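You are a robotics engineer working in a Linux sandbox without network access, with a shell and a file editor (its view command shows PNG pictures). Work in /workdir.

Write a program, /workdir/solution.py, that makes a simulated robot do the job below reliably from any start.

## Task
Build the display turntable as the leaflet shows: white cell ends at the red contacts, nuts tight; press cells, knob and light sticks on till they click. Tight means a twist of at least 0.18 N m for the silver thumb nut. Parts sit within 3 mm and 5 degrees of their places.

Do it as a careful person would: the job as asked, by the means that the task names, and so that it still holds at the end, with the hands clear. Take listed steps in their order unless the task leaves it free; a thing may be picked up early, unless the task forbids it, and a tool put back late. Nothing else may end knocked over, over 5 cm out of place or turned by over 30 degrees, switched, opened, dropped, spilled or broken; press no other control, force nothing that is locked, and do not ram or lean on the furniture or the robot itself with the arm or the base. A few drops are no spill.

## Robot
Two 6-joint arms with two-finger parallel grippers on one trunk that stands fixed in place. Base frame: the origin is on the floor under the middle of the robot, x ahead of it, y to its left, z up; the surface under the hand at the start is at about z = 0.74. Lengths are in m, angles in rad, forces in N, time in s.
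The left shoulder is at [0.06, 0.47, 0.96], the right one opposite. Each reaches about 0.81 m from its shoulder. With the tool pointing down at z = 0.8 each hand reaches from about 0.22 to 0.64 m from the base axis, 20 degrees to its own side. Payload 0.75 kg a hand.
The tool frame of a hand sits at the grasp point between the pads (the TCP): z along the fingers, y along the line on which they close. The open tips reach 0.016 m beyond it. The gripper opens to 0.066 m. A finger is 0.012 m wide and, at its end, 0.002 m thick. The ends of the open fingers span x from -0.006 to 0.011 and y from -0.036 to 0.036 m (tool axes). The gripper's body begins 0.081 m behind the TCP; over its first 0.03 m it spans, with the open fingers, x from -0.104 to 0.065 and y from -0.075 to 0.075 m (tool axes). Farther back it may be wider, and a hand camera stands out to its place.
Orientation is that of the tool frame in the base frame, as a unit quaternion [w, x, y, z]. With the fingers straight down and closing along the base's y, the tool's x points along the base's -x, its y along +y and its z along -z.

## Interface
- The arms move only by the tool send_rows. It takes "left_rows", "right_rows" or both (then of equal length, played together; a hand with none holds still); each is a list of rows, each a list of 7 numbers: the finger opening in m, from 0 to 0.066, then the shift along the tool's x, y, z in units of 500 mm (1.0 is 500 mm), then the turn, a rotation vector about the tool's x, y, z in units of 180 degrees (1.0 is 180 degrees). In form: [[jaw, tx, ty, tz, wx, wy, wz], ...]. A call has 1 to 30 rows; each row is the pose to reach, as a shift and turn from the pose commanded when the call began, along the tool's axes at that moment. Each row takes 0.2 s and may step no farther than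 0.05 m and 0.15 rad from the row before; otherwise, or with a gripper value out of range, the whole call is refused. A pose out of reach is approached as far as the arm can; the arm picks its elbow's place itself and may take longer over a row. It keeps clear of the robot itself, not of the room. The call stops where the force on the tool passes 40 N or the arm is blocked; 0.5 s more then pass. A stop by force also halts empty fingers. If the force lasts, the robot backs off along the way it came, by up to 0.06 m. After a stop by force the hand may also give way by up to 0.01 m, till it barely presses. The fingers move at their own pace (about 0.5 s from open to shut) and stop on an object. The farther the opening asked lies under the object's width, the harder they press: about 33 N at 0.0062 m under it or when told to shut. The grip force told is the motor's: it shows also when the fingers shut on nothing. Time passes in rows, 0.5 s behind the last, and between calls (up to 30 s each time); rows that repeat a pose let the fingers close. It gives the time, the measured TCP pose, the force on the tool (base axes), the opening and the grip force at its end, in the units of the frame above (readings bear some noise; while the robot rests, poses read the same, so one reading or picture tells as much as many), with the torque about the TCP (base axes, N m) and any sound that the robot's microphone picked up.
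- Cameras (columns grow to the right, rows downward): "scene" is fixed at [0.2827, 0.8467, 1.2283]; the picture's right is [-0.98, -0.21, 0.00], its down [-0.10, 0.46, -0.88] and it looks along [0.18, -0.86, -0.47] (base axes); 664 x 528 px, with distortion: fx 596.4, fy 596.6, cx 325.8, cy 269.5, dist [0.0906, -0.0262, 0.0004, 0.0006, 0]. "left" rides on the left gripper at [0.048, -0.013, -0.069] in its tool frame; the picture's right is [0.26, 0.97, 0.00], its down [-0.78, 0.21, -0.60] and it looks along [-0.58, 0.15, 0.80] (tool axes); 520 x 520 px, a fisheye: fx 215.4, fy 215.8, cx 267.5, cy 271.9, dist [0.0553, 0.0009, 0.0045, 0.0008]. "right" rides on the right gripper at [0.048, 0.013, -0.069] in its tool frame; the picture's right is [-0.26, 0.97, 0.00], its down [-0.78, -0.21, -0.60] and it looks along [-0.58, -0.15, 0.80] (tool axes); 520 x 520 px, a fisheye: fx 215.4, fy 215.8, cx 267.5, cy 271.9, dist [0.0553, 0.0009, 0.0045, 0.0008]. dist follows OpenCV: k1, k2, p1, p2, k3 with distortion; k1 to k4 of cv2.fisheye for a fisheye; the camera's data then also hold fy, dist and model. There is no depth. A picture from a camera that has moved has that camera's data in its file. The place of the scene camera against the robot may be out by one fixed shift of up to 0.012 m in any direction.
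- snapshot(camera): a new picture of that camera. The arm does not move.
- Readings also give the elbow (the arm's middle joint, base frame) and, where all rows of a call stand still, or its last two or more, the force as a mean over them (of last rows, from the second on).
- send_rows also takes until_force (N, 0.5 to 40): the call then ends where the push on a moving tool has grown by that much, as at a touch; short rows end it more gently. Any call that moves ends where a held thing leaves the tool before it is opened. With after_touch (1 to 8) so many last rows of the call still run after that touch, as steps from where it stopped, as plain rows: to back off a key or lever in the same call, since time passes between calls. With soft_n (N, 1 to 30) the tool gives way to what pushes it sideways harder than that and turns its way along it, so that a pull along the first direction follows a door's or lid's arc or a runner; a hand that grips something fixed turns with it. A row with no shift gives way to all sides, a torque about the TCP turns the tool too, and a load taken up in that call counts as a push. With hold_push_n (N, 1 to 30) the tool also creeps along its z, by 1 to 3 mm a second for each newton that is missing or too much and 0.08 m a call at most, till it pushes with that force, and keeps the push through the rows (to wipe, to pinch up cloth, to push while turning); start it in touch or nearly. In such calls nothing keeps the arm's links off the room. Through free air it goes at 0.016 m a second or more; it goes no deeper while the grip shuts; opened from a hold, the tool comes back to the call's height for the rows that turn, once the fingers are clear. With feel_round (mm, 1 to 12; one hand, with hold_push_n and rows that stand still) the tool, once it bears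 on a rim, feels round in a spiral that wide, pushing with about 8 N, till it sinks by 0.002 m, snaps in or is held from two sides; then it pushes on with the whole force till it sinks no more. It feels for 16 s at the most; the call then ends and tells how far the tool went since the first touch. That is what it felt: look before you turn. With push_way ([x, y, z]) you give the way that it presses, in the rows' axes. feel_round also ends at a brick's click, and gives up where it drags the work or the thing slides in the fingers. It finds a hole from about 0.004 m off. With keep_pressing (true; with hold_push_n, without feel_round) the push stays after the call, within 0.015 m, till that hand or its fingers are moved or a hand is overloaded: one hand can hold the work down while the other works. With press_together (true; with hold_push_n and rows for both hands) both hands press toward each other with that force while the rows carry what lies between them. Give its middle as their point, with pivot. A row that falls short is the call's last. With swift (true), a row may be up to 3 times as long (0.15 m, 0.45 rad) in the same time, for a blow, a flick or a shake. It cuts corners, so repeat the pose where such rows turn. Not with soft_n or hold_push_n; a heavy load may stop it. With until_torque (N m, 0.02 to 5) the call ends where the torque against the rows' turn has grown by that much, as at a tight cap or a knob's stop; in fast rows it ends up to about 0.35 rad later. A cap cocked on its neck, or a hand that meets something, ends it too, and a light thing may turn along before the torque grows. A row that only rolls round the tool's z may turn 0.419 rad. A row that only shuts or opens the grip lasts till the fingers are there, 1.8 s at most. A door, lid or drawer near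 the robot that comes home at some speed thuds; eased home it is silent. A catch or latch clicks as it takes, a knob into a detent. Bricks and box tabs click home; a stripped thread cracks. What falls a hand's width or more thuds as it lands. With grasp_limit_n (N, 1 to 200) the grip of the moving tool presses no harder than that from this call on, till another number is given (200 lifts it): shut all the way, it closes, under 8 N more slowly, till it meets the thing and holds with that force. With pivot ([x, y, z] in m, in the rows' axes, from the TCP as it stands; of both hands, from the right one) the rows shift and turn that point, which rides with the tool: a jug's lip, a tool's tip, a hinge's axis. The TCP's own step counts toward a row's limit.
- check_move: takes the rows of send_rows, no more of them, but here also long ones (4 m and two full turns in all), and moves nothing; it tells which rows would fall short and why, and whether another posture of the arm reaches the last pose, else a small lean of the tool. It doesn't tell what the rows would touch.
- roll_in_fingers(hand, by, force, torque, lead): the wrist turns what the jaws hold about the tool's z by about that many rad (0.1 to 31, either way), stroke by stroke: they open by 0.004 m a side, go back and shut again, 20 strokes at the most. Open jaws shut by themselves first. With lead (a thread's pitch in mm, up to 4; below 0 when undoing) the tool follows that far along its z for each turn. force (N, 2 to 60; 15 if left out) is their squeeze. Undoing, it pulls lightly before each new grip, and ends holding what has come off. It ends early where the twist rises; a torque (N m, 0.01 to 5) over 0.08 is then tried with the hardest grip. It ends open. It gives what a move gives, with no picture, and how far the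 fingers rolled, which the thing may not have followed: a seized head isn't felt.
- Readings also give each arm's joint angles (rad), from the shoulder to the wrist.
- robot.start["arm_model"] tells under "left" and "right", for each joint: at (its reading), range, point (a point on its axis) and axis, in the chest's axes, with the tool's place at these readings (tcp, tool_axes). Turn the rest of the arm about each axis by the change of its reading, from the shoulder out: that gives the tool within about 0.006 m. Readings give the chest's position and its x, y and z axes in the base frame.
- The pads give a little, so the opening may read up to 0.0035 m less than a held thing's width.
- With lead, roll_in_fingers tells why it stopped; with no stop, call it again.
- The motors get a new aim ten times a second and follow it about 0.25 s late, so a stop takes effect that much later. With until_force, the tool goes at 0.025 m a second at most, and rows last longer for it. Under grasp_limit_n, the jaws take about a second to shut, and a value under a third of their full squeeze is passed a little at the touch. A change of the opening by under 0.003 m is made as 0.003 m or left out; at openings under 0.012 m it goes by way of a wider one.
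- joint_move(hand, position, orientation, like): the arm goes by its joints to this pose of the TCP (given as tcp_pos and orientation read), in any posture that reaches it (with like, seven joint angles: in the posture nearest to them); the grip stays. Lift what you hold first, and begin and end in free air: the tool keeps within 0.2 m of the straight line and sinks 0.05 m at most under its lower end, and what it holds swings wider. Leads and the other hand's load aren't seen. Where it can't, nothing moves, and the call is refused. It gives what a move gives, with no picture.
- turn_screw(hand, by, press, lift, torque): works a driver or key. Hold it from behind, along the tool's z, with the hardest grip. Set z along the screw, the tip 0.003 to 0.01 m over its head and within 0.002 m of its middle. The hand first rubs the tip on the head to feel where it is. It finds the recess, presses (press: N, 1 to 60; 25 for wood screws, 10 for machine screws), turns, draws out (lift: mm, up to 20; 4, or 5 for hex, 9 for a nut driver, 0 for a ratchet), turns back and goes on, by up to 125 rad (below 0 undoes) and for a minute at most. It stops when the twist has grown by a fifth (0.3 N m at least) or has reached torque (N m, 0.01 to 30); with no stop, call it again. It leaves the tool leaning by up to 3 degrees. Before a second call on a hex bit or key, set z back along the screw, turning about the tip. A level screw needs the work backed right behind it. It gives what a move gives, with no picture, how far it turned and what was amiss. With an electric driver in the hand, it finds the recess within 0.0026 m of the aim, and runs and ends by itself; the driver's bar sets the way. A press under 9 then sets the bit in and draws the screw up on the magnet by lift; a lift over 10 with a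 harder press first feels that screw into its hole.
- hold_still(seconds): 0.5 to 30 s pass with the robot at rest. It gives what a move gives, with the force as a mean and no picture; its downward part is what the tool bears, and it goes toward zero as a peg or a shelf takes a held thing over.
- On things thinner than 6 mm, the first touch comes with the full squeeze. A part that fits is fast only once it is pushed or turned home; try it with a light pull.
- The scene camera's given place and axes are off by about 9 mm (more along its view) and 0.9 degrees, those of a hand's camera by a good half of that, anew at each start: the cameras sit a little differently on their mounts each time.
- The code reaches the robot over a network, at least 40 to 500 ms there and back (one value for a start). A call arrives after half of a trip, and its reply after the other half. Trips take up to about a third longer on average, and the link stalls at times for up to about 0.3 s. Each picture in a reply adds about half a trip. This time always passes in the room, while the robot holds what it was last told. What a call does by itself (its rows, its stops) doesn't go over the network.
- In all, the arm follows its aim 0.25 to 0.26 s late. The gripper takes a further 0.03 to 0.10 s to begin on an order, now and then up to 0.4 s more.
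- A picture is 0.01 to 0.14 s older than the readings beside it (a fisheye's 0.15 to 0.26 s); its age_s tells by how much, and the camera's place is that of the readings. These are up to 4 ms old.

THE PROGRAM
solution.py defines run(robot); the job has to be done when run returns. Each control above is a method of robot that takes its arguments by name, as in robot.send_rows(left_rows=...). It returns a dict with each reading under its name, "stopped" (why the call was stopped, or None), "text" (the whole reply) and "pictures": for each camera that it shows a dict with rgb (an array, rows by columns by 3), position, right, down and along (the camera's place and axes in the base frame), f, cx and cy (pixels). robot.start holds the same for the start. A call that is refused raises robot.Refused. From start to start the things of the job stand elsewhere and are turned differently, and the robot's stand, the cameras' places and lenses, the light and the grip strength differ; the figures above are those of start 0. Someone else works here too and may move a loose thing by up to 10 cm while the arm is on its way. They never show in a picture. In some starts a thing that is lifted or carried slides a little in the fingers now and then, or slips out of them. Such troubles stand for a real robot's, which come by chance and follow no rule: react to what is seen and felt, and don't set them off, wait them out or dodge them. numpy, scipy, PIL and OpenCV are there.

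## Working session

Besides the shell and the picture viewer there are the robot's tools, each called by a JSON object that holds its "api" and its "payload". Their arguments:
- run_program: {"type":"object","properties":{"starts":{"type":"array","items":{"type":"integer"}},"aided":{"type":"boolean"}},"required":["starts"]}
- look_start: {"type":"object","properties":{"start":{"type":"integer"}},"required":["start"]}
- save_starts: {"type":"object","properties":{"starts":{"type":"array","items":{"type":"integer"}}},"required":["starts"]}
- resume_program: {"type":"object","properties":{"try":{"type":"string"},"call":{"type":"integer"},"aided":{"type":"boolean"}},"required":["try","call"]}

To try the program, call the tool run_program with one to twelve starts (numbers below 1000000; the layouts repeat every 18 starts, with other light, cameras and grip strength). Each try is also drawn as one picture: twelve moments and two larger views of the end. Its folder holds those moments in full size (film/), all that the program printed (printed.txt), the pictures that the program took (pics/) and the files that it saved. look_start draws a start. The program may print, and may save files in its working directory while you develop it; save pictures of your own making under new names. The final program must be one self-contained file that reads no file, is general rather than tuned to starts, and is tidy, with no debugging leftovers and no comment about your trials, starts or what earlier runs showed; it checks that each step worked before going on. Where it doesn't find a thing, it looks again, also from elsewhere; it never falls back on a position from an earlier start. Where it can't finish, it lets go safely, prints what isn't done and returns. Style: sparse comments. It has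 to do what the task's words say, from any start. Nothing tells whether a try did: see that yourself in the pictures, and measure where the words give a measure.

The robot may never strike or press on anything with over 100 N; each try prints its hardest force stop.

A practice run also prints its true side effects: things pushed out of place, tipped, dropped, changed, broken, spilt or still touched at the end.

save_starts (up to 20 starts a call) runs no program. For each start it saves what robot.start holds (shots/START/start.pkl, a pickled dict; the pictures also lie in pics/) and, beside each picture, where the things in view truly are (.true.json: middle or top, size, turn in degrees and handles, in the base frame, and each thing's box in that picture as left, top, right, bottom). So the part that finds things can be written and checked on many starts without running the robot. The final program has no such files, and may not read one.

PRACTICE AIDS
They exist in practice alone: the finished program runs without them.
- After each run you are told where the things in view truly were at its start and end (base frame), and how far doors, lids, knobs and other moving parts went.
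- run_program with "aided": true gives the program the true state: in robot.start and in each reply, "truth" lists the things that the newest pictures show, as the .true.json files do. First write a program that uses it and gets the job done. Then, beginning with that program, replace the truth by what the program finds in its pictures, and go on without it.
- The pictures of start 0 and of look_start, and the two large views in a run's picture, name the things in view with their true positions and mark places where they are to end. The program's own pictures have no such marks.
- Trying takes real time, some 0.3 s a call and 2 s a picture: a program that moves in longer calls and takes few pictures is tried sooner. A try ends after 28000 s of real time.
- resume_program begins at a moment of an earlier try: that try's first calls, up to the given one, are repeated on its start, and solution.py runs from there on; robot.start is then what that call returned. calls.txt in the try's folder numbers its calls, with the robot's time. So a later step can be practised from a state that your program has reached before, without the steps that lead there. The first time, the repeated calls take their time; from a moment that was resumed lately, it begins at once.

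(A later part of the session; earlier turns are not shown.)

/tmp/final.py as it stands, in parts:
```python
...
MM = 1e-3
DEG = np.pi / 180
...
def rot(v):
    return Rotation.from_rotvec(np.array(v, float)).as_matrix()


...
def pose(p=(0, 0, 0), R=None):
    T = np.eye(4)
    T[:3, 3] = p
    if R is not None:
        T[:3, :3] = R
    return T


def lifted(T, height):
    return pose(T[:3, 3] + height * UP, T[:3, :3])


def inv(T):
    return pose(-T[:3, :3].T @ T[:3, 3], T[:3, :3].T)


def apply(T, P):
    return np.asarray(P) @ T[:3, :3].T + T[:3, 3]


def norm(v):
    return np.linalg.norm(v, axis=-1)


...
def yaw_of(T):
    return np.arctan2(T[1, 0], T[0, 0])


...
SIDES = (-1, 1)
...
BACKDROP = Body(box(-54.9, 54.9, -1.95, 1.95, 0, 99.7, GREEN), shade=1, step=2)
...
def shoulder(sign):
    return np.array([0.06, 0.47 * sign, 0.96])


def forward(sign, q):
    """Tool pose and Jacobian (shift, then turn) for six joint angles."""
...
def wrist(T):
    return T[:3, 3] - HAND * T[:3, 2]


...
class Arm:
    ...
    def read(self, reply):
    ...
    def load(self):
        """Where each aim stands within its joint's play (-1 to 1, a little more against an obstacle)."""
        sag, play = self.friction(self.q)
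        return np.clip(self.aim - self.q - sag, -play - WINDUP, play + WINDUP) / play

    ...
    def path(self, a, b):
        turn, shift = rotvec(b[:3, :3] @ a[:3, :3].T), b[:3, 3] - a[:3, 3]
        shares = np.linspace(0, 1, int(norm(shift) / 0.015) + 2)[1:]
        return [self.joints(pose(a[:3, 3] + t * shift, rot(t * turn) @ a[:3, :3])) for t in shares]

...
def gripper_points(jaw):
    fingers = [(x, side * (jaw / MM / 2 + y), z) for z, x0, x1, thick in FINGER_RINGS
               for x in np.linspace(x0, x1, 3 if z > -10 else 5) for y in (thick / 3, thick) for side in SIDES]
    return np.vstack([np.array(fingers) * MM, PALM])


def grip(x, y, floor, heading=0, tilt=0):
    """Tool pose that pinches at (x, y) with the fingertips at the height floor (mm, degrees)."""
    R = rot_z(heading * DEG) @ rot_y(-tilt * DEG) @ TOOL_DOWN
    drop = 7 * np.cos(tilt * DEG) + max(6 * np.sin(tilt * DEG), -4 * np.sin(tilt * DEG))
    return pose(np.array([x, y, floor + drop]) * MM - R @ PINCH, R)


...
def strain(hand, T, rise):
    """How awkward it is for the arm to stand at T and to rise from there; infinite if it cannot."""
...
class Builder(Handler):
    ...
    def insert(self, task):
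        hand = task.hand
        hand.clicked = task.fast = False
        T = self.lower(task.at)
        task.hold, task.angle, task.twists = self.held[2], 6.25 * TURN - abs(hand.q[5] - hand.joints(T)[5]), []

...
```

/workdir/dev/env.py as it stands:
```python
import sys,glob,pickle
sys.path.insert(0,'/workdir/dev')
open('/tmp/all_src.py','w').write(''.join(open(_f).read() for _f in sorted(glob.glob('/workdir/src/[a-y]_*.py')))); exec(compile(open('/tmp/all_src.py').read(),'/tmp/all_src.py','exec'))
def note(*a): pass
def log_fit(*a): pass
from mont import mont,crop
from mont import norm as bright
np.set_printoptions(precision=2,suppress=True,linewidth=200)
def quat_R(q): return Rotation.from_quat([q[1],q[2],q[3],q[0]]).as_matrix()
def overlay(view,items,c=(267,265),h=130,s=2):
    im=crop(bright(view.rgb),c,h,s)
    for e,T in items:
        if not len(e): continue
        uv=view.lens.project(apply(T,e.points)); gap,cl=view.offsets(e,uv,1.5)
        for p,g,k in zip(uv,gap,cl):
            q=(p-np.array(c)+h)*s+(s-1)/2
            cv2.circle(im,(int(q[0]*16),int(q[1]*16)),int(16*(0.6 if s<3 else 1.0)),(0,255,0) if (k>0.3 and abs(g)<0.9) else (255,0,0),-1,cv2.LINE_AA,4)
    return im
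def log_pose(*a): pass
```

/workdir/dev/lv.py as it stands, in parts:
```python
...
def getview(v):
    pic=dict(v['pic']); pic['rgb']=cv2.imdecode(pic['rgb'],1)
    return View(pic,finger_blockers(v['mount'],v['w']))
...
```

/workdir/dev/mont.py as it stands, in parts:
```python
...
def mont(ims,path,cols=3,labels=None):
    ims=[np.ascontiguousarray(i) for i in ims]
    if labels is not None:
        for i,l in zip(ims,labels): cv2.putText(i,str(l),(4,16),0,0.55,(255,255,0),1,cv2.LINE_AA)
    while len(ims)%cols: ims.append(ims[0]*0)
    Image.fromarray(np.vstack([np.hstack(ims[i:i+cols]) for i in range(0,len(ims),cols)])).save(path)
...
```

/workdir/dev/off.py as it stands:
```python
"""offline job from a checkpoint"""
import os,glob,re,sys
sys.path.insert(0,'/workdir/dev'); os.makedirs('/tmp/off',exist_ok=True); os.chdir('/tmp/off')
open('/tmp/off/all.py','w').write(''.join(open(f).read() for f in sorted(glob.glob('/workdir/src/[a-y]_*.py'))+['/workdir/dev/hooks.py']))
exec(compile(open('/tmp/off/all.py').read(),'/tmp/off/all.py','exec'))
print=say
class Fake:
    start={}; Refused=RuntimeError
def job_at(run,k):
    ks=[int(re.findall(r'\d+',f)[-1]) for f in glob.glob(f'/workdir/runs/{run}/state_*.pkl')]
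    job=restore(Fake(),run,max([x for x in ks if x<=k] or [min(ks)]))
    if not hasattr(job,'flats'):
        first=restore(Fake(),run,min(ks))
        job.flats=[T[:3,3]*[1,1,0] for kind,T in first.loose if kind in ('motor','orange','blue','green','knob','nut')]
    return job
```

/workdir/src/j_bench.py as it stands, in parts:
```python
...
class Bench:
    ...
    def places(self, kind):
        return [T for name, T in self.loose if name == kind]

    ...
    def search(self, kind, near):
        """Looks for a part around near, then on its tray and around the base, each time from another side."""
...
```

```bash
cd /workdir; python3 dev/sm.py 052_start40 052_start37 052_start41 | cut -c1-1700; for s in 51 37 41; do grep -A6 "done 18" runs/052_start$s/notes.txt | cut -c1-150; done
```

```text
##### 052_start40
explored@58: |0@99: h 68@152 TROUBLE STOPPED IN ROW 4 (LEFT HAND): THE ARM WAS BLOCKED; THE COMMAND |1@175: h 109@212 TROUBLE STOPPED IN ROW 5 (LEFT HAND): THE ARM WAS BLOCKED; THE COMMAND h press12 |2@226: wig wig press12 |3@283: h h |4@308: |5@330: inhand0.445/0.3/1.4 inhand0.445/0.3/1.1 |6@357: |7@459: 1p4r pick0.0198 found nut 1.03@377,325,743 pull0.00293 tight 0.00 b0.06 [7 6 5 16 23 35] |8@538: 1p5r pull-0.0988 tight -0.04 b0.11 [11 6 20 28 29 41] |9@898: 4p12r 538@830 NO HOLD THUMB NUT [388.6 172.8 744.0] pick1 pull0.114 #591 send_rows: heard: thud 591@910 TROUBLE THE NUT HAS LEFT THE FINGERS 611@943 TROUBLE THE THUMB NUT HAS LEFT ITS SEAT found nut 0.17@407,105,747 0.10@344,-62,802 780@1287 NO HOLD THUMB NUT [388.6 172.8 744.0] pick1 pull5.39 inhand0.402/0.4/0.3 inhand0.431/1.2/0.4 pull0.226 tight -0.07 b0.1 [16 6 13 23 29 41] | 0p0r 898@1473 NO HOLD THUMB NUT [407.2 105.4 747.4] 898@1473 NO HOLD THUMB NUT [407.2 105.4 747.4] found nut 0.21@369,129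,747 0.12@296,111,819 1047@1769 NO HOLD THUMB NUT [369.0 129.4 746.7] found nut 0.20@428,103,790 0.16@396,128,743 wig 1210@2136 TROUBLE STOPPED IN ROW 12 (LEFT HAND): THE HELD THING LEFT THE TOOL; T found nut 0.18@180,-107,782 0.00@342,28,791 #1400 send_rows: left hand out of reach, approached as far as the arm  1400@2480 TROUBLE A POSE WAS OUT OF REACH 1421@2508 TROUBLE THE BASE IS NOWHERE TO BE SEEN 1441@2530 TROUBLE THE BASE IS NOWHERE TO BE SEEN 1461@2552 TROUBLE THE BASE IS NOWHERE TO BE SEEN 1481@2574 TROUBLE THE BASE IS NOWHERE TO BE SEEN 1501@2597 TROUBLE THE BASE IS NOWHERE TO BE SEEN 1521@2619 TROUBLE THE BASE IS NOWHERE TO BE SEEN GAVE UP: the base is nowhere to be seen. Not fitted: thumb nut, wheel, wheel, wh
##### 052_start37
explored@59: |0@106: h |1@192: h h h h |2@219: |3@380: h h h h h h h h h h lean32 |4@405: |5@432: 1p4r |6@463: inhand0.806/1.1/4.9 |7@551: 1p4r pull0.702 tight -0.27 b0.07 [11 10 8 13 25 41] |8@642: 2p13r base0.834/5.6 pull0.32 tight -0.04 b0.11 [12 12 12 14 32 40] |9@717: 1p3r pull0.622 tight -0.04 b0.09 [11 13 13 26 30 44] |10@821: 1p3r 717@1220 NO HOLD THUMB NUT [426.4 464.8 744.0] pick0.933 pull-0.185 tight 0.06 b0.09 [4 13 14 21 26 39] |11@841: inhand0.458/0.6/0.2 inhand0.767/4.3/1.3 |12@861: |13@882: inhand0.435/0.2/0.1 inhand0.821/4.4/0.9 |14@905: |15@928: |16@953: lean20.4 |17@995: 2p12r |18@1025: | 0p0r 1025@1731 NO HOLD BACKDROP [661.9 379.6 744.0] found backdrop 1.09@666,386,744 1028@1737 NO HOLD BACKDROP [666.3 386.3 743.8] found backdrop 1.07@666,386,744 1031@1742 NO HOLD BACKDROP [665.9 386.3 743.8] found backdrop 1.11@666,386,744 1034@1747 NO HOLD BACKDROP [666.4 386.5 743.8] found backdrop 1.09@666,386,744 1037@1752 NO HOLD BACKDROP [666.3 386.2 743.8] found backdrop 1.10@666,386,744 1040@1757 NO HOLD BACKDROP [666.1 386.1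 743.8] found backdrop 1.11@667,386,744 1043@1762 NO HOLD BACKDROP [666.5 386.5 743.8] found backdrop 1.09@666,386,744 1046@1768 NO HOLD BACKDROP [666.4 386.0 743.8] 1046@1768 TROUBLE THE BACKDROP CANNOT BE PICKED UP found backdrop 1.12@666,386,744 1057@1788 NO HOLD BACKDROP [666.2 386.4 743.8] found backdrop 1.12@666,386,744 1060@1793 NO HOLD BACKDROP [665.7 385.9 743.8] found backdrop 1.09@666,386,744 1063@1798 NO HOLD BACKDROP [666.3 386.1 743.8] found backdrop 1.12@666,386,744 1066@1803 NO HOLD BACKDROP [666.2 386.3 743.8] found backdrop 1.13@666,386,744 1069@1808 NO HOLD BACKDROP [666.3 386.1 743.8] found backdrop 1.10@666,386,744 10
##### 052_start41
explored@58: |0@149: h h h h h |1@198: h h |2@224: |3@288: h h pick0.0353 lean32 found orange 0.87@645,-180,745 lean20.1 |4@316: 1p8r |5@337: |6@364: inhand0.845/2.4/6.7 |7@442: 1p3r inhand0.924/1.6/5.3 pull0.186 tight -0.02 b0.08 [6 3 11 12 29 38] |8@520: 1p3r pull0.0626 tight -0.05 b0.07 [7 4 16 14 33 47] |9@618: 520@1003 NO HOLD THUMB NUT [438.6 287.9 744.0] pick0.933 pull-0.0854 tight 0.05 b0.09 [9 4 17 22 24 37] |10@724: 1p3r 618@1191 NO HOLD THUMB NUT [438.6 287.9 744.0] pick0.956 pull-0.175 tight 0.03 b0.07 [15 10 11 12 14 35] |11@745: |12@764: |13@810: 3p11r |14@834: |15@858: |16@884: lean27.3 |17@916: 1p3r |18@949: lean32 | 0p0r 949@1779 NO HOLD BACKDROP [674.7 319.1 743.8] found backdrop 1.30@675,319,744 952@1786 NO HOLD BACKDROP [675.5 319.2 743.8] found backdrop 1.28@676,319,744 955@1791 NO HOLD BACKDROP [676.3 318.8 743.9] found backdrop 1.33@676,319,744 958@1797 NO HOLD BACKDROP [676.2 318.9 743.8] found backdrop 1.35@676,319,744 961@1802 NO HOLD BACKDROP [675.9 318.8 743.8] found backdrop 1.33@676,319,744 964@1808 NO HOLD BACKDROP [676.4 319.4 743.7] found backdrop 1.31@676,319,744 967@1814 NO HOLD BACKDROP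 [676.1 318.8 743.8] found backdrop 1.24@676,319,744 970@1819 NO HOLD BACKDROP [676.3 318.8 743.9] 970@1819 TROUBLE THE BACKDROP CANNOT BE PICKED UP found backdrop 1.28@676,319,744 981@1841 NO HOLD BACKDROP [676.1 318.9 743.8] found backdrop 1.29@676,319,744 984@1846 NO HOLD BACKDROP [676.3 319.0 743.9] found backdrop 1.30@676,319,744 987@1851 NO HOLD BACKDROP [676.0 318.6 743.8] found backdrop 1.30@676,319,744 990@1857 NO HOLD BACKDROP [676.2 318.5 743.8] found backdrop 1.29@676,319,744 993@1863 NO HOLD BACKDROP [676.0 318.9 743.8] found backdrop 1.30@67
== 1038 t=1544 done 18
1038@1544 no hold backdrop [665.3 328.2 743.9]
1041@1550 found backdrop 1.11@669,329,744
1041@1550 ADOPT backdrop [668.7 328.7 793.8] tilt 0.183 true off [-5.3 13.7 -0.2] tilt 0
1041@1550 no hold backdrop [668.7 328.9 744.0]
1044@1554 found backdrop 1.01@667,329,744
1044@1554 ADOPT backdrop [666.8 328.5 793.8] tilt 0.13 true off [-7.2 13.5 -0.2] tilt 0
== 1025 t=1731 done 18
1025@1731 no hold backdrop [661.9 379.6 744.0]
1028@1737 found backdrop 1.09@666,386,744
1028@1737 ADOPT backdrop [666.2 386.2 793.7] tilt 0.152 true off [-7.8 13.2 -0.3] tilt 2
1028@1737 no hold backdrop [666.3 386.3 743.8]
1031@1742 found backdrop 1.07@666,386,744
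1031@1742 ADOPT backdrop [665.8 386.1 793.7] tilt 0.19 true off [-8.2 13.1 -0.3] tilt 2
== 949 t=1779 done 18
949@1779 no hold backdrop [674.7 319.1 743.8]
952@1786 found backdrop 1.30@675,319,744
952@1786 ADOPT backdrop [675.3 319.1 793.6] tilt 0.202 true off [3.3 4.1 -0.4] tilt 0
952@1786 no hold backdrop [675.5 319.2 743.8]
955@1791 found backdrop 1.28@676,319,744
955@1791 ADOPT backdrop [676.2 318.7 793.7] tilt 0.0977 true off [4.2 3.7 -0.3] tilt 0
```

```bash
cd /workdir; sed -n '/== 538/,/^611@/p' runs/052_start40/notes.txt | cut -c1-150; sed -n '17,34p' runs/052_start40/notes.txt | cut -c1-150; python3 - <<'E'
import pickle,numpy as np
np.set_printoptions(precision=3,suppress=True,linewidth=200)
M=pickle.load(open('/workdir/runs/052_start40/moves.pkl','rb'))
import sys; sys.path.insert(0,'dev')
from off import *
for m in M:
    if 580<=m['call']<=594:
        T=forward(-1 if m['side']=='right' else 1,m['q']+m['offset'])[0]
        print(m['call'],m['side'],(T[:3,3]/MM).round(1),round(m['q'][5],2),round(m['w']*1000,1),m['force'],m['torque'][2])
E
```

```text
== 538 t=830 done 8
538@830 no hold thumb nut [388.6 172.8 744.0]
541@836 pick thumb nut 0.816 45 [-1.7 0.6 -0.6] lean 0.00582 left
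545@840   gripped [-0.3 0.5 -0.7] 23
549@848   in hand 0.818 33 [-0.0 0.0 0.0] [-0.1 0.3 0.0]
553@852     sink [0.2 0.7 0.1] 6.4
561@866 pick thumb nut 1 45 [-0.2 0.7 -1.5] lean 0.313 right
566@872   gripped [-2.2 -0.5 -2.8] 24.5
570@877   in hand 0.609 38 [-0.4 -0.5 0.0] [-0.3 0.4 0.1]
570@877   base 0.751 257 [-0.6 -0.5 0.1]
574@882   peck [-2.4 1.6 12.1] [-1.6 2.6 6.0] 6.4
575@883     rub [-1.4 2.7 5.6]
577@887   pull 0.114 [-0.6 -4.1 -5.4]
== 577 t=887 entered
   #591 send_rows: heard: thud
591@910 TROUBLE the nut has left the fingers 
607@939   gripped [0.5 0.5 -0.8] 5.2
611@943 TROUBLE the thumb nut has left its seat 
== 58 t=134 explored
58@134 stance [0.381 -0.0729] -179 0 2.04
64@147 handle left [-0.5 1.0 -2.2] 5.8 20
   #68 send_rows: stopped in row 4 (left hand): the arm was blocked; the commanded pose is now the measured one
68@152 TROUBLE stopped in row 4 (left hand): the arm was blocked; the commanded pose is now the measured one 
76@160 stance [0.382 -0.0722] -178 0 0.427
80@169 pick motor 0.762 172 [-1.1 -0.8 -0.6] lean 12 right
83@173   gripped [0.1 0.3 -1.7] 27
87@181   in hand 0.588 154 [0.2 -0.0 -0.9] [-0.8 -0.7 0.7]
87@181   base 0.755 527 [-1.7 0.6 -0.7]
91@185   peck [-2.7 1.2 8.7] [-0.5 0.2 2.8] 1.5
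92@186     sink [-0.2 -0.1 0.7] 3.6
== 93 t=187 entered
99@193   check 0.722 148 [0.2 0.7 0.6] [-1.4 0.3 -0.1]
== 99 t=193 done 0
99@193 stance [0.382 -0.0728] 179 0.0262 16.8
105@207 handle left [0.3 -0.6 1.4] 5.8 16.1
   #109 send_rows: stopped in row 5 (left hand): the arm was blocked; the commanded pose is now the measured one
580 right [277.1 -68.5 806.4] -2.0 34.2 [-0.7 -0.8  1.4] 0.03
581 right [279.6 -68.1 810.9] -2.05 34.2 [-3.4 -5.1  0.3] -0.14
582 right [280.2 -67.5 811.3] -2.05 34.2 [-2.9 -5.1  1.4] -0.03
583 right [281.3 -66.3 811.8] -2.05 34.2 [-0.9 -1.5  1.2] 0.08
584 right [281.8 -65.6 811.9] -2.04 23.2 [-0.4 -0.9  1.7] 0.08
585 right [298.3 -70.3 813.5] 2.87 23.0 [8.8 0.6 2.8] 0.18
586 right [292.8 -66.8 813.2] 2.88 34.7 [6.1 1.5 0.4] 0.09
587 right [291.5 -64.8 813.2] -1.99 34.2 [-0.9  0.  -0.4] -0.03
588 right [291.1 -64.8 813.2] -2.05 34.6 [-4.1 -2.   2.6] -0.05
589 right [292.2 -65.  812. ] -2.06 34.7 [-2.7 -0.3  2. ] 0.04
590 right [292.8 -65.1 811.2] -2.05 34.6 [-2.9 -1.7  2.4] 0.0
591 right [299.6 -67.4 810.9] -2.04 0.0 [-0.7  0.1  2.2] 0.02
592 right [298.6 -66.5 810.8] -2.05 0.0 [-1.5 -1.8  0. ] -0.02
593 right [298.  -66.1 810.7] -2.05 12.1 [ 2.2  2.8 -0.2] -0.05
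594 right [296.7 -66.4 846.3] -2.05 12.1 [ 0.4 -0.6 -3.7] 0.04
```

```bash
cd /workdir; cat > dev/mv.py <<'E'
import pickle,sys; sys.path.insert(0,'/workdir/dev')
run,a,b=sys.argv[1],int(sys.argv[2]),int(sys.argv[3])
from off import *
np.set_printoptions(precision=2,suppress=True,linewidth=200)
for m in pickle.load(open(f'/workdir/runs/{run}/moves.pkl','rb')):
    if a<=m['call']<=b:
        s=-1 if m['side']=='right' else 1
        T=forward(s,m['q']+m['offset'])[0]; A=forward(s,m['aims'][-1]+m['offset'])[0]
        print(m['call'],m['side'][0],(T[:3,3]/MM).round(1),'aim',((A-T)[:3,3]/MM).round(1),'q5',round(m['q'][5],2),'w',round(m['w']*1000,1),m['force'],m['torque'][2],len(m['aims']))
E
python3 dev/mv.py 052_start40 561 580; python3 dev/lv.py 052_start40 561 570 601 h=130 s=1.5; python3 - <<'E'
import pickle
L,V=pickle.load(open('/workdir/runs/052_start40/log.pkl','rb'))
for k in V:
    if 535<k<615: print(k,[(t['name'][-4:],t['centre'],t['tilt']) for t in V[k]['truth'] if 'nut' in t['name'] and t['centre'][1]<0.0 or 'deck' in t['name'] and 'ply' in t['name']])
E
```

```text
538 [('deck', [0.358, 0.019, 0.794], 0)]
541 [('deck', [0.358, 0.019, 0.794], 0)]
549 [('deck', [0.358, 0.019, 0.794], 0)]
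561 [('deck', [0.358, 0.019, 0.794], 0)]
570 [('deck', [0.358, 0.019, 0.794], 0)]
600 [('deck', [0.357, 0.018, 0.794], 0)]Traceback (most recent call last):
  File "/workdir/dev/mv.py", line 5, in <module>
    for m in pickle.load(open(f'/workdir/runs/{run}/moves.pkl','rb')):
                         ~~~~^^^^^^^^^^^^^^^^^^^^^^^^^^^^^^^^^^^^^^^
FileNotFoundError: [Errno 2] No such file or directory: '/workdir/runs/<function run at 0x7f1c9a326840>/moves.pkl'
```

View /workdir/dev/m1.png

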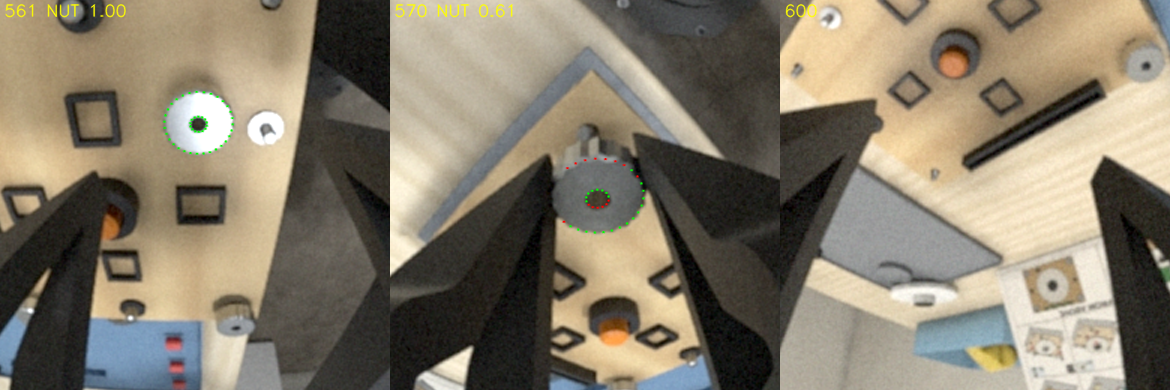

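```bash
cd /workdir; sed -i 's/^run,a,b=/RUN,a,b=/; s/{run}/{RUN}/' dev/mv.py; python3 dev/mv.py 052_start40 561 580; echo; python3 dev/mv.py 052_start40 462 485;  python3 dev/lv.py 052_start40 570 h=60 s=5 cols=2 c=267,262 bare=1; cp dev/m1.png /tmp/a.png;  grep -m3 -A1 "in hand" <(sed -n '/done 7/,$p' runs/052_start40/notes.txt) | cut -c1-100
```

```text
562 r [314.6 -27.7 809. ] aim [ 4.9 -0.4  6.4] q5 -0.81 w 37.1 [0.7 0.1 1.4] 0.05 4
563 r [313.8 -27.  808.4] aim [ 7.9  1.9 11.2] q5 -0.8 w 37.1 [ 0.5 -0.1  0.9] 0.1 2
564 r [313.2 -28.5 808.6] aim [ 8.7  1.1 17.7] q5 -0.8 w 37.1 [ 1.8  4.7 -0.8] 0.07 2
565 r [313.2 -29.9 806.2] aim [ 9.3  2.4 20.6] q5 -0.8 w 37.1 [ 4.5  9.1 -2.2] 0.02 1
566 r [313.2 -30.  806.3] aim [ 9.3  2.5 20.5] q5 -0.8 w 24.5 [3.1 5.6 0.3] 0.08 2
567 r [311.8 -30.9 835. ] aim [ 9.1  6.4 24.6] q5 -0.8 w 24.5 [ 0.5  1.3 -3.6] -0.07 4
568 r [286.8 -70.5 830.4] aim [ 6.9 -0.6  6.1] q5 -0.03 w 24.5 [-0.3 -0.3  2.4] 0.07 12
571 r [285.2 -73.5 820.1] aim [2.4 2.1 6.1] q5 -0.02 w 24.5 [ 0.5 -0.3  1.8] 0.05 2
572 r [284.5 -73.5 819.5] aim [3.3 1.8 6.7] q5 -0.01 w 24.5 [0.8 0.5 2. ] 0.09 2
573 r [284.7 -73.9 820.1] aim [5.4 4.8 9.7] q5 -0.0 w 24.5 [-2.4 -5.5  0.5] 0.04 2
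574 r [284.2 -72.7 814. ] aim [4.9 0.6 4.6] q5 -0.01 w 24.5 [-0.4 -1.7  6.4] -0.08 3
575 r [284.2 -72.5 813.5] aim [ 0.1 -0.   1.7] q5 -0.02 w 24.3 [0.2 0.7 8.2] -0.01 2
576 r [280.9 -69.1 811.7] aim [ 3.3 -3.5  2.6] q5 2.87 w 23.2 [3.5 5.3 5. ] 0.06 9
577 r [281.  -69.  811.8] aim [ 7.  12.7 24.9] q5 2.87 w 23.2 [-0.6 -4.1 -5.4] -0.05 5
578 r [281.2 -67.7 811.6] aim [-0.3 -1.4  0.9] q5 2.86 w 23.2 [1.7 1.6 5.1] -0.05 5
579 r [278.7 -70.4 806.8] aim [2.2 1.2 5.7] q5 2.86 w 34.2 [0.6 0.6 1.9] -0.05 2
580 r [277.1 -68.5 806.4] aim [ 5.   4.  11.8] q5 -2.0 w 34.2 [-0.7 -0.8  1.4] 0.03 14

463 l [388.6 294.  765.3] aim [ 1.5 -1.6  0.3] q5 -0.05 w 37.1 [ 1.3 -0.3  3.2] -0.01 5
464 l [387.4 293.5 763.3] aim [ 2.4 -4.2  2.9] q5 -0.05 w 37.1 [-1.4  1.1  0.9] 0.01 1
465 l [386.7 292.8 763. ] aim [ 3.1 -3.5  3.2] q5 -0.05 w 23.0 [-1.8  1.7  1.3] 0.05 2
466 l [386.5 292.7 792.1] aim [ 8.7 -5.9 12.9] q5 -0.05 w 23.0 [-0.8  1.1 -3.5] -0.04 4
467 l [424.9 106.8 832.8] aim [ 3.9 -4.4  7.5] q5 -0.04 w 23.0 [-2.5  3.4  0.8] 0.01 15
470 l [426.5 108.1 823.3] aim [ 4.4 -2.7 17.4] q5 -0.04 w 23.0 [ 5.2 -6.3 -1.3] -0.04 2
471 l [426.8 109.5 817.9] aim [-0.1 -4.2  3.7] q5 -0.03 w 23.0 [-1.4  3.4  6.8] -0.02 4
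472 l [426.9 109.3 817.8] aim [ 0.1 -0.1  1.7] q5 -0.03 w 23.0 [-0.7  0.1  7.9] 0.04 2
473 l [427.3 108.6 817.6] aim [-0.8 -4.5  1.9] q5 -0.03 w 23.0 [-1.   1.8  7.6] -0.02 2
474 l [428.  107.6 817.8] aim [-1.  -4.3  1.4] q5 -0.03 w 23.0 [1.1 0.1 8. ] -0.04 1
475 l [428.  106.5 817.5] aim [-0.3 -4.2  2. ] q5 -0.02 w 23.0 [0.  0.3 6.2] -0.04 1
476 l [427.3 106.1 815.4] aim [ 1.3 -3.9  3.8] q5 -0.02 w 23.0 [0.6 0.7 8.4] -0.07 1
477 l [429.6 104.6 814.6] aim [-2.4  1.6  1.7] q5 -2.89 w 23.0 [ 4.4 -4.8  1.4] 0.11 9
478 l [429.4 104.4 814.5] aim [10.2 -9.7 30.7] q5 -2.89 w 23.0 [ -1.2   1.4 -10.9] -0.12 6
479 l [430.1 104.2 814.5] aim [-0.8  0.3  0.9] q5 -2.89 w 23.0 [ 0.9 -0.4  7.1] 0.0 6
480 l [428.7 105.6 810.7] aim [ 0.6 -1.1  4.7] q5 -2.89 w 34.0 [ 1.3 -0.8  1.8] -0.05 2
481 l [429.4 104.9 810.6] aim [ 4.  -4.  14.2] q5 1.99 w 34.0 [ 3.1 -3.4 -0.4] 0.0 14
482 l [429.1 104.7 815. ] aim [ 5.1 -4.9  9.9] q5 2.0 w 34.0 [-7.1  6.7 -0.2] -0.09 3
483 l [429.9 104.3 815. ] aim [ 6.3 -4.   9.4] q5 1.99 w 34.0 [-5.9  5.5  0.7] 0.08 2
484 l [429.1 103.1 814.7] aim [ 7.2 -2.8  9.7] q5 1.99 w 23.2 [-7.1  4.9  2.7] 0.0 2
485 l [430.6 103.8 814.2] aim [ 3.  -5.1 14.7] q5 -2.89 w 23.0 [-0.7 -0.1 -2.7] 0.05 14
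469@721   in hand 0.633 34 [-0.8 -0.0 0.2] [0.1 1.0 0.0]
469@721   base 0.836 185 [0.1 0.2 -0.4]
--
549@848   in hand 0.818 33 [-0.0 0.0 0.0] [-0.1 0.3 0.0]
553@852     sink [0.2 0.7 0.1] 6.4
--
570@877   in hand 0.609 38 [-0.4 -0.5 0.0] [-0.3 0.4 0.1]
570@877   base 0.751 257 [-0.6 -0.5 0.1]
```

```bash
cd /workdir; python3 - <<'E'
import glob,re,numpy as np
rows=[]
for f in sorted(glob.glob('runs/04[3-9]*/notes.txt')+glob.glob('runs/05*/notes.txt')):
    L=open(f).read().split('\n'); side=''
    for i,l in enumerate(L):
        if 'pick thumb' in l: side=l.split()[-1][0]
        if ' peck ' in l: n=0
        if ' rub ' in l: n+=1; last=l
        m=re.search(r'pull (\S+) \[(\S+) (\S+) (\S+)\]',l)
        if m: rows.append((side,float(m[1]),float(m[4]),n,last[last.index('['):],f[5:16]))
for s in 'lr':
    v=np.array([r[1:3] for r in rows if r[0]==s and r[1]<4]); print(s,len(v),'rise',np.percentile(v[:,0],[0,50,90,100]).round(1),'force',np.percentile(v[:,1],[0,10,50,90,100]))
print([r for r in rows if r[1]>2.2 or r[2]>-7.2])
print([ (r[0],r[4]) for r in rows if r[3]==1 and r[1]<4])
v=np.array([[float(x) for x in r[4][1:-1].split()] for r in rows if r[1]<4]); print(np.percentile(v,[0,5,50,95,100],axis=0))
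E
```

```text
l 61 rise [-0.2  0.3  0.8  2. ] force [-11.9 -11.3 -10.3  -9.1  -8.4]
r 30 rise [-0.2  0.3  1.1  3.1] force [-11.5  -11.2  -10.35  -8.97  -5.4 ]
[('r', 0.00232, -7.1, 3, '[-0.1 0.2 5.2]', '043_start6/'), ('r', 2.49, -9.8, 3, '[0.2 0.1 5.1]', '044_start10'), ('l', 6.93, -3.8, 3, '[-2.0 -0.1 7.9]', '052_start39'), ('r', 3.07, -8.7, 3, '[-1.4 -0.7 5.6]', '052_start39'), ('r', 0.114, -5.4, 1, '[-1.4 2.7 5.6]', '052_start40'), ('r', 5.39, -3.1, 0, '[1.5 0.4 6.2]', '052_start40')]
[('l', '[-1.2 -0.5 5.3]'), ('l', '[-2.0 0.5 6.2]'), ('r', '[-0.9 0.4 5.3]'), ('r', '[-1.9 0.2 5.1]'), ('r', '[-1.9 0.8 5.6]'), ('l', '[-0.8 -0.9 5.3]'), ('l', '[-1.5 -0.0 4.6]'), ('l', '[-1.3 -0.8 5.6]'), ('l', '[-2.4 -1.2 5.5]'), ('l', '[-1.1 -1.0 6.0]'), ('r', '[-1.4 2.7 5.6]'), ('r', '[-1.6 -1.0 5.1]'), ('r', '[-1.8 -0.3 5.9]'), ('r', '[-1.5 -0.6 6.7]'), ('r', '[-1.9 0.5 6.0]')]
[[-2.6  -1.5   4.1 ]
 [-2.35 -1.1   5.  ]
 [-1.1  -0.3   5.9 ]
 [ 0.45  0.5   7.6 ]
 [ 1.7   2.7   9.5 ]]
```

```bash
cd /workdir; python3 dev/mv.py 052_start40 62 70; python3 dev/mv.py 052_start40 105 110;  python3 dev/mv.py 050_start48 64 69; grep -h lane runs/052_start40/notes.txt runs/050_start48/notes.txt; grep -E "^ *(66|67|68|69)\b" runs/052_start40/calls.txt | cut -c1-200; python3 - <<'E'
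import pickle
for r in '052_start40','050_start48':
  L,V=pickle.load(open(f'/workdir/runs/{r}/log.pkl','rb'))
  for k in V:
    if 58<k<120: print(k,[(t['centre'],t['tilt'],t['yaw']) for t in V[k]['truth'] if 'base' in t['name']],end=' ')
  print()
E
```

```text
63 l [509.5  19.  783.8] aim [ 3.7 -1.8  8.1] q5 -0.19 w 20.0 [ 0.6 -1.9  2.4] 0.04 7
64 l [509.2  19.2 782.1] aim [ 4.  -2.   9.8] q5 -0.19 w 5.8 [-0.1 -0.8  5.9] 0.04 2
65 l [509.   19.4 782.1] aim [ -8.2 -10.9   9.8] q5 -0.16 w 5.8 [ 7.6 -3.2  4.3] -0.03 2
66 l [508.6  19.9 782.2] aim [-32.7 -28.1   9.7] q5 -0.13 w 5.6 [18.7 -7.3 -0.1] 0.01 3
67 l [491.8  13.8 782. ] aim [-60.  -49.4   9.7] q5 -0.07 w 5.8 [19.   0.1  0.8] -0.02 5
69 l [479.2   3.2 781.9] aim [ 4.9 -5.6 20.1] q5 -0.06 w 5.8 [ 3.5 -4.4 -1.1] 0.06 1
70 l [480.6   4.6 781.5] aim [ 3.4 -7.  20.5] q5 -0.06 w 17.6 [ 2.8 -2.3 -0.9] 0.06 2
105 l [481.3   0.9 785.4] aim [ 3.6 -0.8  7.5] q5 -0.16 w 5.8 [ 3.3 -5.8  5.4] -0.05 2
106 l [481.1   1.  785.4] aim [-8.1 -9.6  7.6] q5 -0.13 w 5.8 [ 7.2 -5.1  6. ] -0.05 2
107 l [480.9   1.3 785.4] aim [-31.7 -26.9   7.6] q5 -0.1 w 5.8 [9.2 2.1 3.1] -0.04 3
108 l [471.9  -3.2 785.3] aim [-65.1 -50.    7.7] q5 -0.06 w 5.8 [19.2 -1.5  0. ] -0.07 5
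110 l [448.3 -20.8 784.6] aim [ 4.5 -5.7 19.9] q5 -0.04 w 5.8 [-3.8  1.3 -1.6] 0.02 1
64 l [489.4  38.1 780.6] aim [ 4.1 -1.1  7.7] q5 -0.39 w 5.6 [-8.   7.6  3.5] 0.05 2
65 l [489.1  38.2 780.7] aim [-9.3 -6.   7.5] q5 -0.38 w 5.8 [ 14.5 -11.2   1.8] -0.06 2
66 l [479.2  42.6 780.8] aim [-26.7 -19.2   7.3] q5 -0.35 w 5.8 [15.6 -7.2  0.3] -0.03 3
67 l [458.1  41.6 780.5] aim [-44.3 -36.6   7.2] q5 -0.31 w 5.8 [16.3 -1.1  5.5] -0.05 4
69 l [441.6  33.9 780.1] aim [ 5.1 -5.6 17.5] q5 -0.28 w 5.8 [-9.8  7.6 -0.2] 0.03 1
58@134 lane (-0.176 0.132) 0.264 0.315 0.322
58@155 lane (-0.12 0.189) 0.264 0.32 0.312
66 149.0 s send_rows
67 150.6 s send_rows
68 151.9 s send_rows
69 152.7 s send_rows
62 [([0.508, 0.022, 0.77], 0, -178.0)] 76 [([0.479, 0.005, 0.77], 0, -178.0)] 80 [([0.479, 0.005, 0.77], 0, -178.0)] 87 [([0.479, 0.005, 0.77], 0, -178.0)] 99 [([0.479, 0.005, 0.77], 0, -178.0)] 103 [([0.479, 0.005, 0.77], 0, -178.0)] 117 [([0.447, -0.017, 0.77], 0, -178.0)] 
62 [([0.49, 0.034, 0.77], 0, 93.0)] 76 [([0.442, 0.029, 0.77], 0, 93.0)] 79 [([0.442, 0.029, 0.77], 0, 93.0)] 82 [([0.442, 0.029, 0.77], 0, 93.0)] 85 [([0.442, 0.029, 0.77], 0, 93.0)] 99 [([0.383, 0.0, 0.77], 0, 91.0)] 102 [([0.383, 0.0, 0.77], 0, 91.0)] 106 [([0.383, 0.0, 0.77], 0, 91.0)] 
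```

```bash
cd /workdir; grep -h "pick backdrop" runs/052_start{38,46,39,42}/notes.txt; python3 - <<'E'
import sys; sys.path.insert(0,'dev')
from lv import *
LOG,V=load('052_start46'); ks=sorted(V)
ims=[]
import re
k=int(re.search(r'(\d+)@\d+ pick backdrop',open('/workdir/runs/052_start46/notes.txt').read())[1])
for kk in k,ks[-1]:
    ims.append(norm_(getview(V[kk]).rgb) if 0 else cv2.imdecode(V[kk]['pic']['rgb'],1))
from mont import norm as br
mont([br(i) for i in ims],'/workdir/dev/m1.png',2)
print([t for t in V[ks[-1]]['truth'] if 'tray' in t['name']])
E
cat src/e_kin.py | head -70
```

```text
916@1433 pick backdrop 0.968 84 [1.5 3.3 -0.8] lean 0.0872 left
888@1719 pick backdrop 0.886 138 [3.2 0.6 -0.1] lean 18 left
902@1400 pick backdrop 0.892 109 [2.7 -0.2 -0.5] lean 0.113 left
948@1408 pick backdrop 0.826 106 [6.7 1.5 -0.9] lean 0.0233 left
[]


# ---------------------------------------------------------------- arm kinematics

UPPER_ARM = np.array([0.0595, 0.0, 0.3])
FOREARM, HAND = 0.3, 0.2
TRUNK_X = 0.212
JOINT_LOW = np.array([-3.0, -1.75, 0.3, -3.0, -1.8, -3.0])
JOINT_HIGH = np.array([3.0, 1.2, 3.05, 3.0, 2.15, 3.0])
TOOL_DOWN = np.diag([-1.0, 1.0, -1.0])


def shoulder(sign):
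    return np.array([0.06, 0.47 * sign, 0.96])


def forward(sign, q):
    """Tool pose and Jacobian (shift, then turn) for six joint angles."""
    R, p, axes, points = np.eye(3), shoulder(sign), [], []
    spin, bend = -sign * UP, np.array([0.0, 1.0, 0.0])
    links = ((spin, 0 * UP), (bend, UPPER_ARM), (bend, FOREARM * UP), (spin, 0 * UP), (bend, HAND * UP), (spin, 0 * UP))
    for angle, (axis, link) in zip(q, links):
        axes.append(R @ axis)
        points.append(p)
        R = R @ rot(axis * angle)
        p = p + R @ link
    return pose(p, R), np.vstack([np.cross(axes, p - np.array(points)).T, np.array(axes).T])


def wrist(T):
    return T[:3, 3] - HAND * T[:3, 2]


def inverse(sign, T):
    """Joint angles for a tool pose, or None where it is out of reach."""
    w = wrist(T) - shoulder(sign)
    upper = norm(UPPER_ARM)
    cosine = (w @ w - upper ** 2 - FOREARM ** 2) / (2 * upper * FOREARM)
    if abs(cosine) > 1:
        return None
    bend, crank, heading = np.arccos(cosine), np.arctan2(UPPER_ARM[0], UPPER_ARM[2]), np.arctan2(w[1], w[0])
    lift = np.arctan2(norm(w[:2]), w[2]) - np.arctan2(FOREARM * np.sin(bend), upper + FOREARM * cosine)
    M = (rot_z(heading) @ rot_y(lift + bend)).T @ T[:3, :3]
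    return np.array([-sign * heading, lift - crank, bend + crank, -sign * np.arctan2(M[1, 2], M[0, 2]),
                     np.arccos(np.clip(M[2, 2], -1, 1)), -sign * np.arctan2(M[2, 1], -M[2, 0])])
```

View /workdir/dev/m1.png

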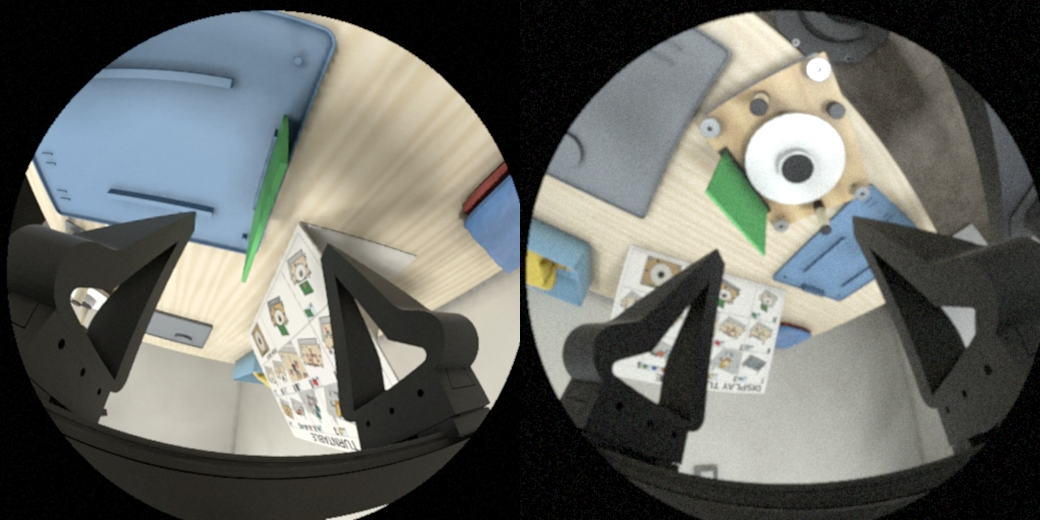

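```bash
cd /workdir/dev; python3 - <<'E'
from off import *
for run in '052_start41','052_start37','052_start51','052_start46':
    job=job_at(run,9999 if run!='052_start46' else 880); hand=job.hands['left']; T=job.places('backdrop')[0]
    print(run,(T[:3,3]/MM).round(),yaw_of(T)/DEG)
    for th in (0,2,4,6,8):
        best=[]
        for x in (0,-25,25,-42,42):
          for tilt in (0,6,12,18,24,30,-6,-12,-18,-24,-30):
            for h in (0,180):
              for s in SIDES:
                P=T@pose(R=rot([s*th*DEG,0,0]))@grip(x,0,85,h,tilt)
                c=strain(hand,P,0.025)
                if c<np.inf: best.append((round(c,2),x,tilt,h,round(norm(wrist(lifted(P,0.025))-shoulder(1)),3)))
        print('  ',th,sorted(best)[:3])
E
```

```text
052_start41 [675. 319. 744.] 90.86110277266762
   0 []
   2 []
   4 []
   6 [(np.float64(1.82), 42, -12, 0, np.float64(0.595)), (np.float64(1.82), 42, 12, 180, np.float64(0.595)), (np.float64(1.89), 42, -18, 0, np.float64(0.592))]
   8 [(np.float64(1.06), 42, 6, 180, np.float64(0.588)), (np.float64(1.11), 42, 12, 180, np.float64(0.585)), (np.float64(1.14), 42, -12, 0, np.float64(0.585))]
052_start37 [662. 380. 744.] 90.26864236989437
   0 []
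   2 [(np.float64(2.5), 42, -12, 0, np.float64(0.6)), (np.float64(2.53), 42, -6, 0, np.float64(0.601)), (np.float64(2.55), 42, 12, 180, np.float64(0.601))]
   4 [(np.float64(1.21), 42, -6, 0, np.float64(0.591)), (np.float64(1.21), 42, 6, 180, np.float64(0.591)), (np.float64(1.25), 42, 0, 180, np.float64(0.593))]
   6 [(np.float64(0.66), 42, 0, 180, np.float64(0.582)), (np.float64(0.7), 42, 6, 180, np.float64(0.581)), (np.float64(0.71), 42, -6, 0, np.float64(0.58))]
   8 [(np.float64(0.45), 42, 0, 180, np.float64(0.572)), (np.float64(0.47), 25, 0, 180, np.float64(0.574)), (np.float64(0.53), 0, 0, 180, np.float64(0.577))]
052_start51 [665. 328. 744.] 92.74009404616807
   0 []
   2 [(np.float64(2.7), 42, -18, 0, np.float64(0.599)), (np.float64(2.75), 42, -24, 0, np.float64(0.597)), (np.float64(2.76), 42, 18, 180, np.float64(0.6))]
   4 [(np.float64(1.54), 42, 12, 180, np.float64(0.593)), (np.float64(1.57), 42, -12, 0, np.float64(0.593)), (np.float64(1.64), 42, -18, 0, np.float64(0.589))]
   6 [(np.float64(0.9), 42, 6, 180, np.float64(0.587)), (np.float64(0.95), 42, 12, 180, np.float64(0.583)), (np.float64(0.99), 42, -6, 0, np.float64(0.586))]
   8 [(np.float64(0.58), 42, 6, 180, np.float64(0.576)), (np.float64(0.61), 42, 0, 180, np.float64(0.581)), (np.float64(0.66), 25, 6, 180, np.float64(0.58))]
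052_start46 [660. 387. 744.] 98.3261948823486
   0 [(np.float64(1.93), 42, -18, 0, np.float64(0.593)), (np.float64(1.93), 42, -18, 0, np.float64(0.593)), (np.float64(1.94), 42, 18, 180, np.float64(0.594))]
   2 [(np.float64(1.1), 42, 12, 180, np.float64(0.587)), (np.float64(1.13), 42, 6, 180, np.float64(0.591)), (np.float64(1.14), 42, -12, 0, np.float64(0.587))]
   4 [(np.float64(0.61), 42, 6, 180, np.float64(0.581)), (np.float64(0.71), 42, 0, 180, np.float64(0.585)), (np.float64(0.72), 42, -6, 0, np.float64(0.58))]
   6 [(np.float64(0.4), 42, 0, 180, np.float64(0.575)), (np.float64(0.43), 42, 6, 180, np.float64(0.571)), (np.float64(0.47), 25, 6, 180, np.float64(0.574))]
   8 [(np.float64(0.35), 42, 0, 180, np.float64(0.565)), (np.float64(0.36), 25, 0, 180, np.float64(0.569)), (np.float64(0.42), 42, -6, 180, np.float64(0.57))]
```

```bash
cd /workdir/dev; cat > tr.py <<'E'
"""tr.py RUN name: changes in the truth of things"""
import pickle,sys,glob,numpy as np
for d in sorted(glob.glob(f'/workdir/runs/{sys.argv[1]}*')):
    L,V=pickle.load(open(d+'/log.pkl','rb')); seen=[]; out=[]
    for k in sorted(V):
        for t in V[k]['truth']:
            if any(n in t['name'] for n in sys.argv[2:]):
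                key=np.r_[np.array(t['centre'])*1000,t['tilt']]
                if all(n!=t['name'] or np.abs(key-o).max()>2.1 for n,o in seen):
                    seen.append((t['name'],key)); out.append(f"{k}:{t['name'].split()[-1]}{key.round().astype(int).tolist()}")
    print(d.split('/')[-1],*out)
E
python3 tr.py 052 backdrop tray; grep -n "^==" ../runs/052_start37/notes.txt | grep done | tr '\n' ' ' | sed 's/[0-9]*:== //g; s/t=[0-9]* //g'
```

```text
052_start37 5:backdrop[673, 365, 794, 0] 963:backdrop[674, 373, 794, 2]
052_start38 5:backdrop[575, 312, 794, 0] 842:backdrop[575, 315, 794, 0] 924:backdrop[433, 40, 862, 0] 933:backdrop[436, 42, 841, 0] 944:backdrop[430, 42, 841, 7]
052_start39 5:backdrop[570, 370, 794, 0] 908:backdrop[431, 61, 864, 1] 921:backdrop[431, 57, 864, 6] 929:backdrop[431, 62, 841, 0]
052_start40 5:backdrop[623, 265, 794, 0]
052_start41 5:backdrop[673, 315, 794, 0]
052_start42 5:backdrop[623, 365, 794, 0] 870:backdrop[627, 363, 794, 0] 927:backdrop[625, 368, 794, 0] 957:backdrop[425, 54, 860, 1] 969:backdrop[427, 55, 841, 0]
052_start46 5:backdrop[663, 383, 794, 0] 897:backdrop[485, 42, 866, 1] 907:backdrop[485, 44, 841, 1]
052_start51 5:backdrop[673, 315, 794, 0]
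106 done 0 192 done 1 219 done 2 380 done 3 405 done 4 432 done 5 463 done 6 551 done 7 642 done 8 717 done 9 821 done 10 841 done 11 861 done 12 882 done 13 905 done 14 928 done 15 953 done 16 995 done 17 1025 done 18 
```

```bash
cd /workdir/dev; python3 - <<'E'
from off import *
import re
for run in '052_start37','052_start38','052_start42','052_start39','052_start41':
    N=open(f'/workdir/runs/{run}/notes.txt').read()
    M=pickle.load(open(f'/workdir/runs/{run}/moves.pkl','rb'))
    for k in [int(x) for x in re.findall(r'(\d+)@\d+ pick light',N)]:
        job=job_at(run,k); B=job.places('backdrop')[0]; out=[]
        for m in M:
            if k-4<m['call']<k+7 and m['side']=='left':
                T=forward(1,m['q']+m['offset'])[0]
                P=apply(inv(B)@T,gripper_points(m['w']))
                off=np.abs(P-(BACKDROP.lo+BACKDROP.hi)/2)-(BACKDROP.hi-BACKDROP.lo)/2; d=off.max(1); i=d.argmin()
                out.append(f"{m['call']}:w{m['w']*1000:.0f} d{d[i]*1000:.0f}@z{gripper_points(m['w'])[i,2]*1000:.0f}")
        print(run[4:],k,*out)
E
```

```text
start37 957 955:w66 d7@z-32 958:w28 d3@z-81 959:w14 d2@z-81 960:w14 d3@z-32 961:w14 d177@z-81
start37 998 995:w66 d176@z-81 996:w66 d11@z-22 999:w27 d8@z-22 1000:w27 d9@z-22 1001:w27 d9@z-32 1002:w27 d9@z-32 1003:w15 d6@z-32 1004:w15 d7@z-32
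start38 833 831:w66 d6@z-22 834:w28 d6@z-32 835:w28 d7@z-32 836:w28 d11@z-58 837:w28 d9@z-32 838:w14 d7@z-32 839:w14 d6@z-32
start38 880 877:w66 d112@z-81 878:w66 d5@z-22 881:w28 d8@z-32 882:w28 d9@z-32 883:w28 d10@z-32 884:w28 d8@z-32 885:w15 d6@z-32 886:w15 d7@z-32
start42 870 868:w66 d10@z-22 871:w27 d6@z-62 872:w27 d5@z-62 873:w14 d5@z-62 874:w14 d12@z-32 875:w14 d167@z-81
start42 918 915:w66 d162@z-81 916:w66 d12@z-22 919:w28 d10@z-62 920:w28 d11@z-58 921:w28 d11@z-58 922:w28 d9@z-58 923:w14 d9@z-32 924:w14 d7@z-32
start39 823 821:w66 d13@z-22 824:w28 d9@z-58 825:w14 d6@z-32 826:w14 d6@z-32 827:w14 d136@z-81
start39 873 870:w66 d134@z-81 871:w66 d6@z-22 874:w28 d6@z-32 875:w15 d5@z-58 876:w15 d7@z-32 878:w15 d236@z-81
start41 888 886:w66 d11@z-22 889:w28 d11@z-32 890:w28 d12@z-32 891:w14 d9@z-32 892:w14 d9@z-32 893:w14 d176@z-81
start41 919 916:w66 d172@z-81 917:w66 d-1@z-7 920:w28 d4@z-32 921:w28 d4@z-32 922:w28 d6@z-32 923:w28 d6@z-32 924:w14 d10@z-44 925:w14 d12@z-32
```

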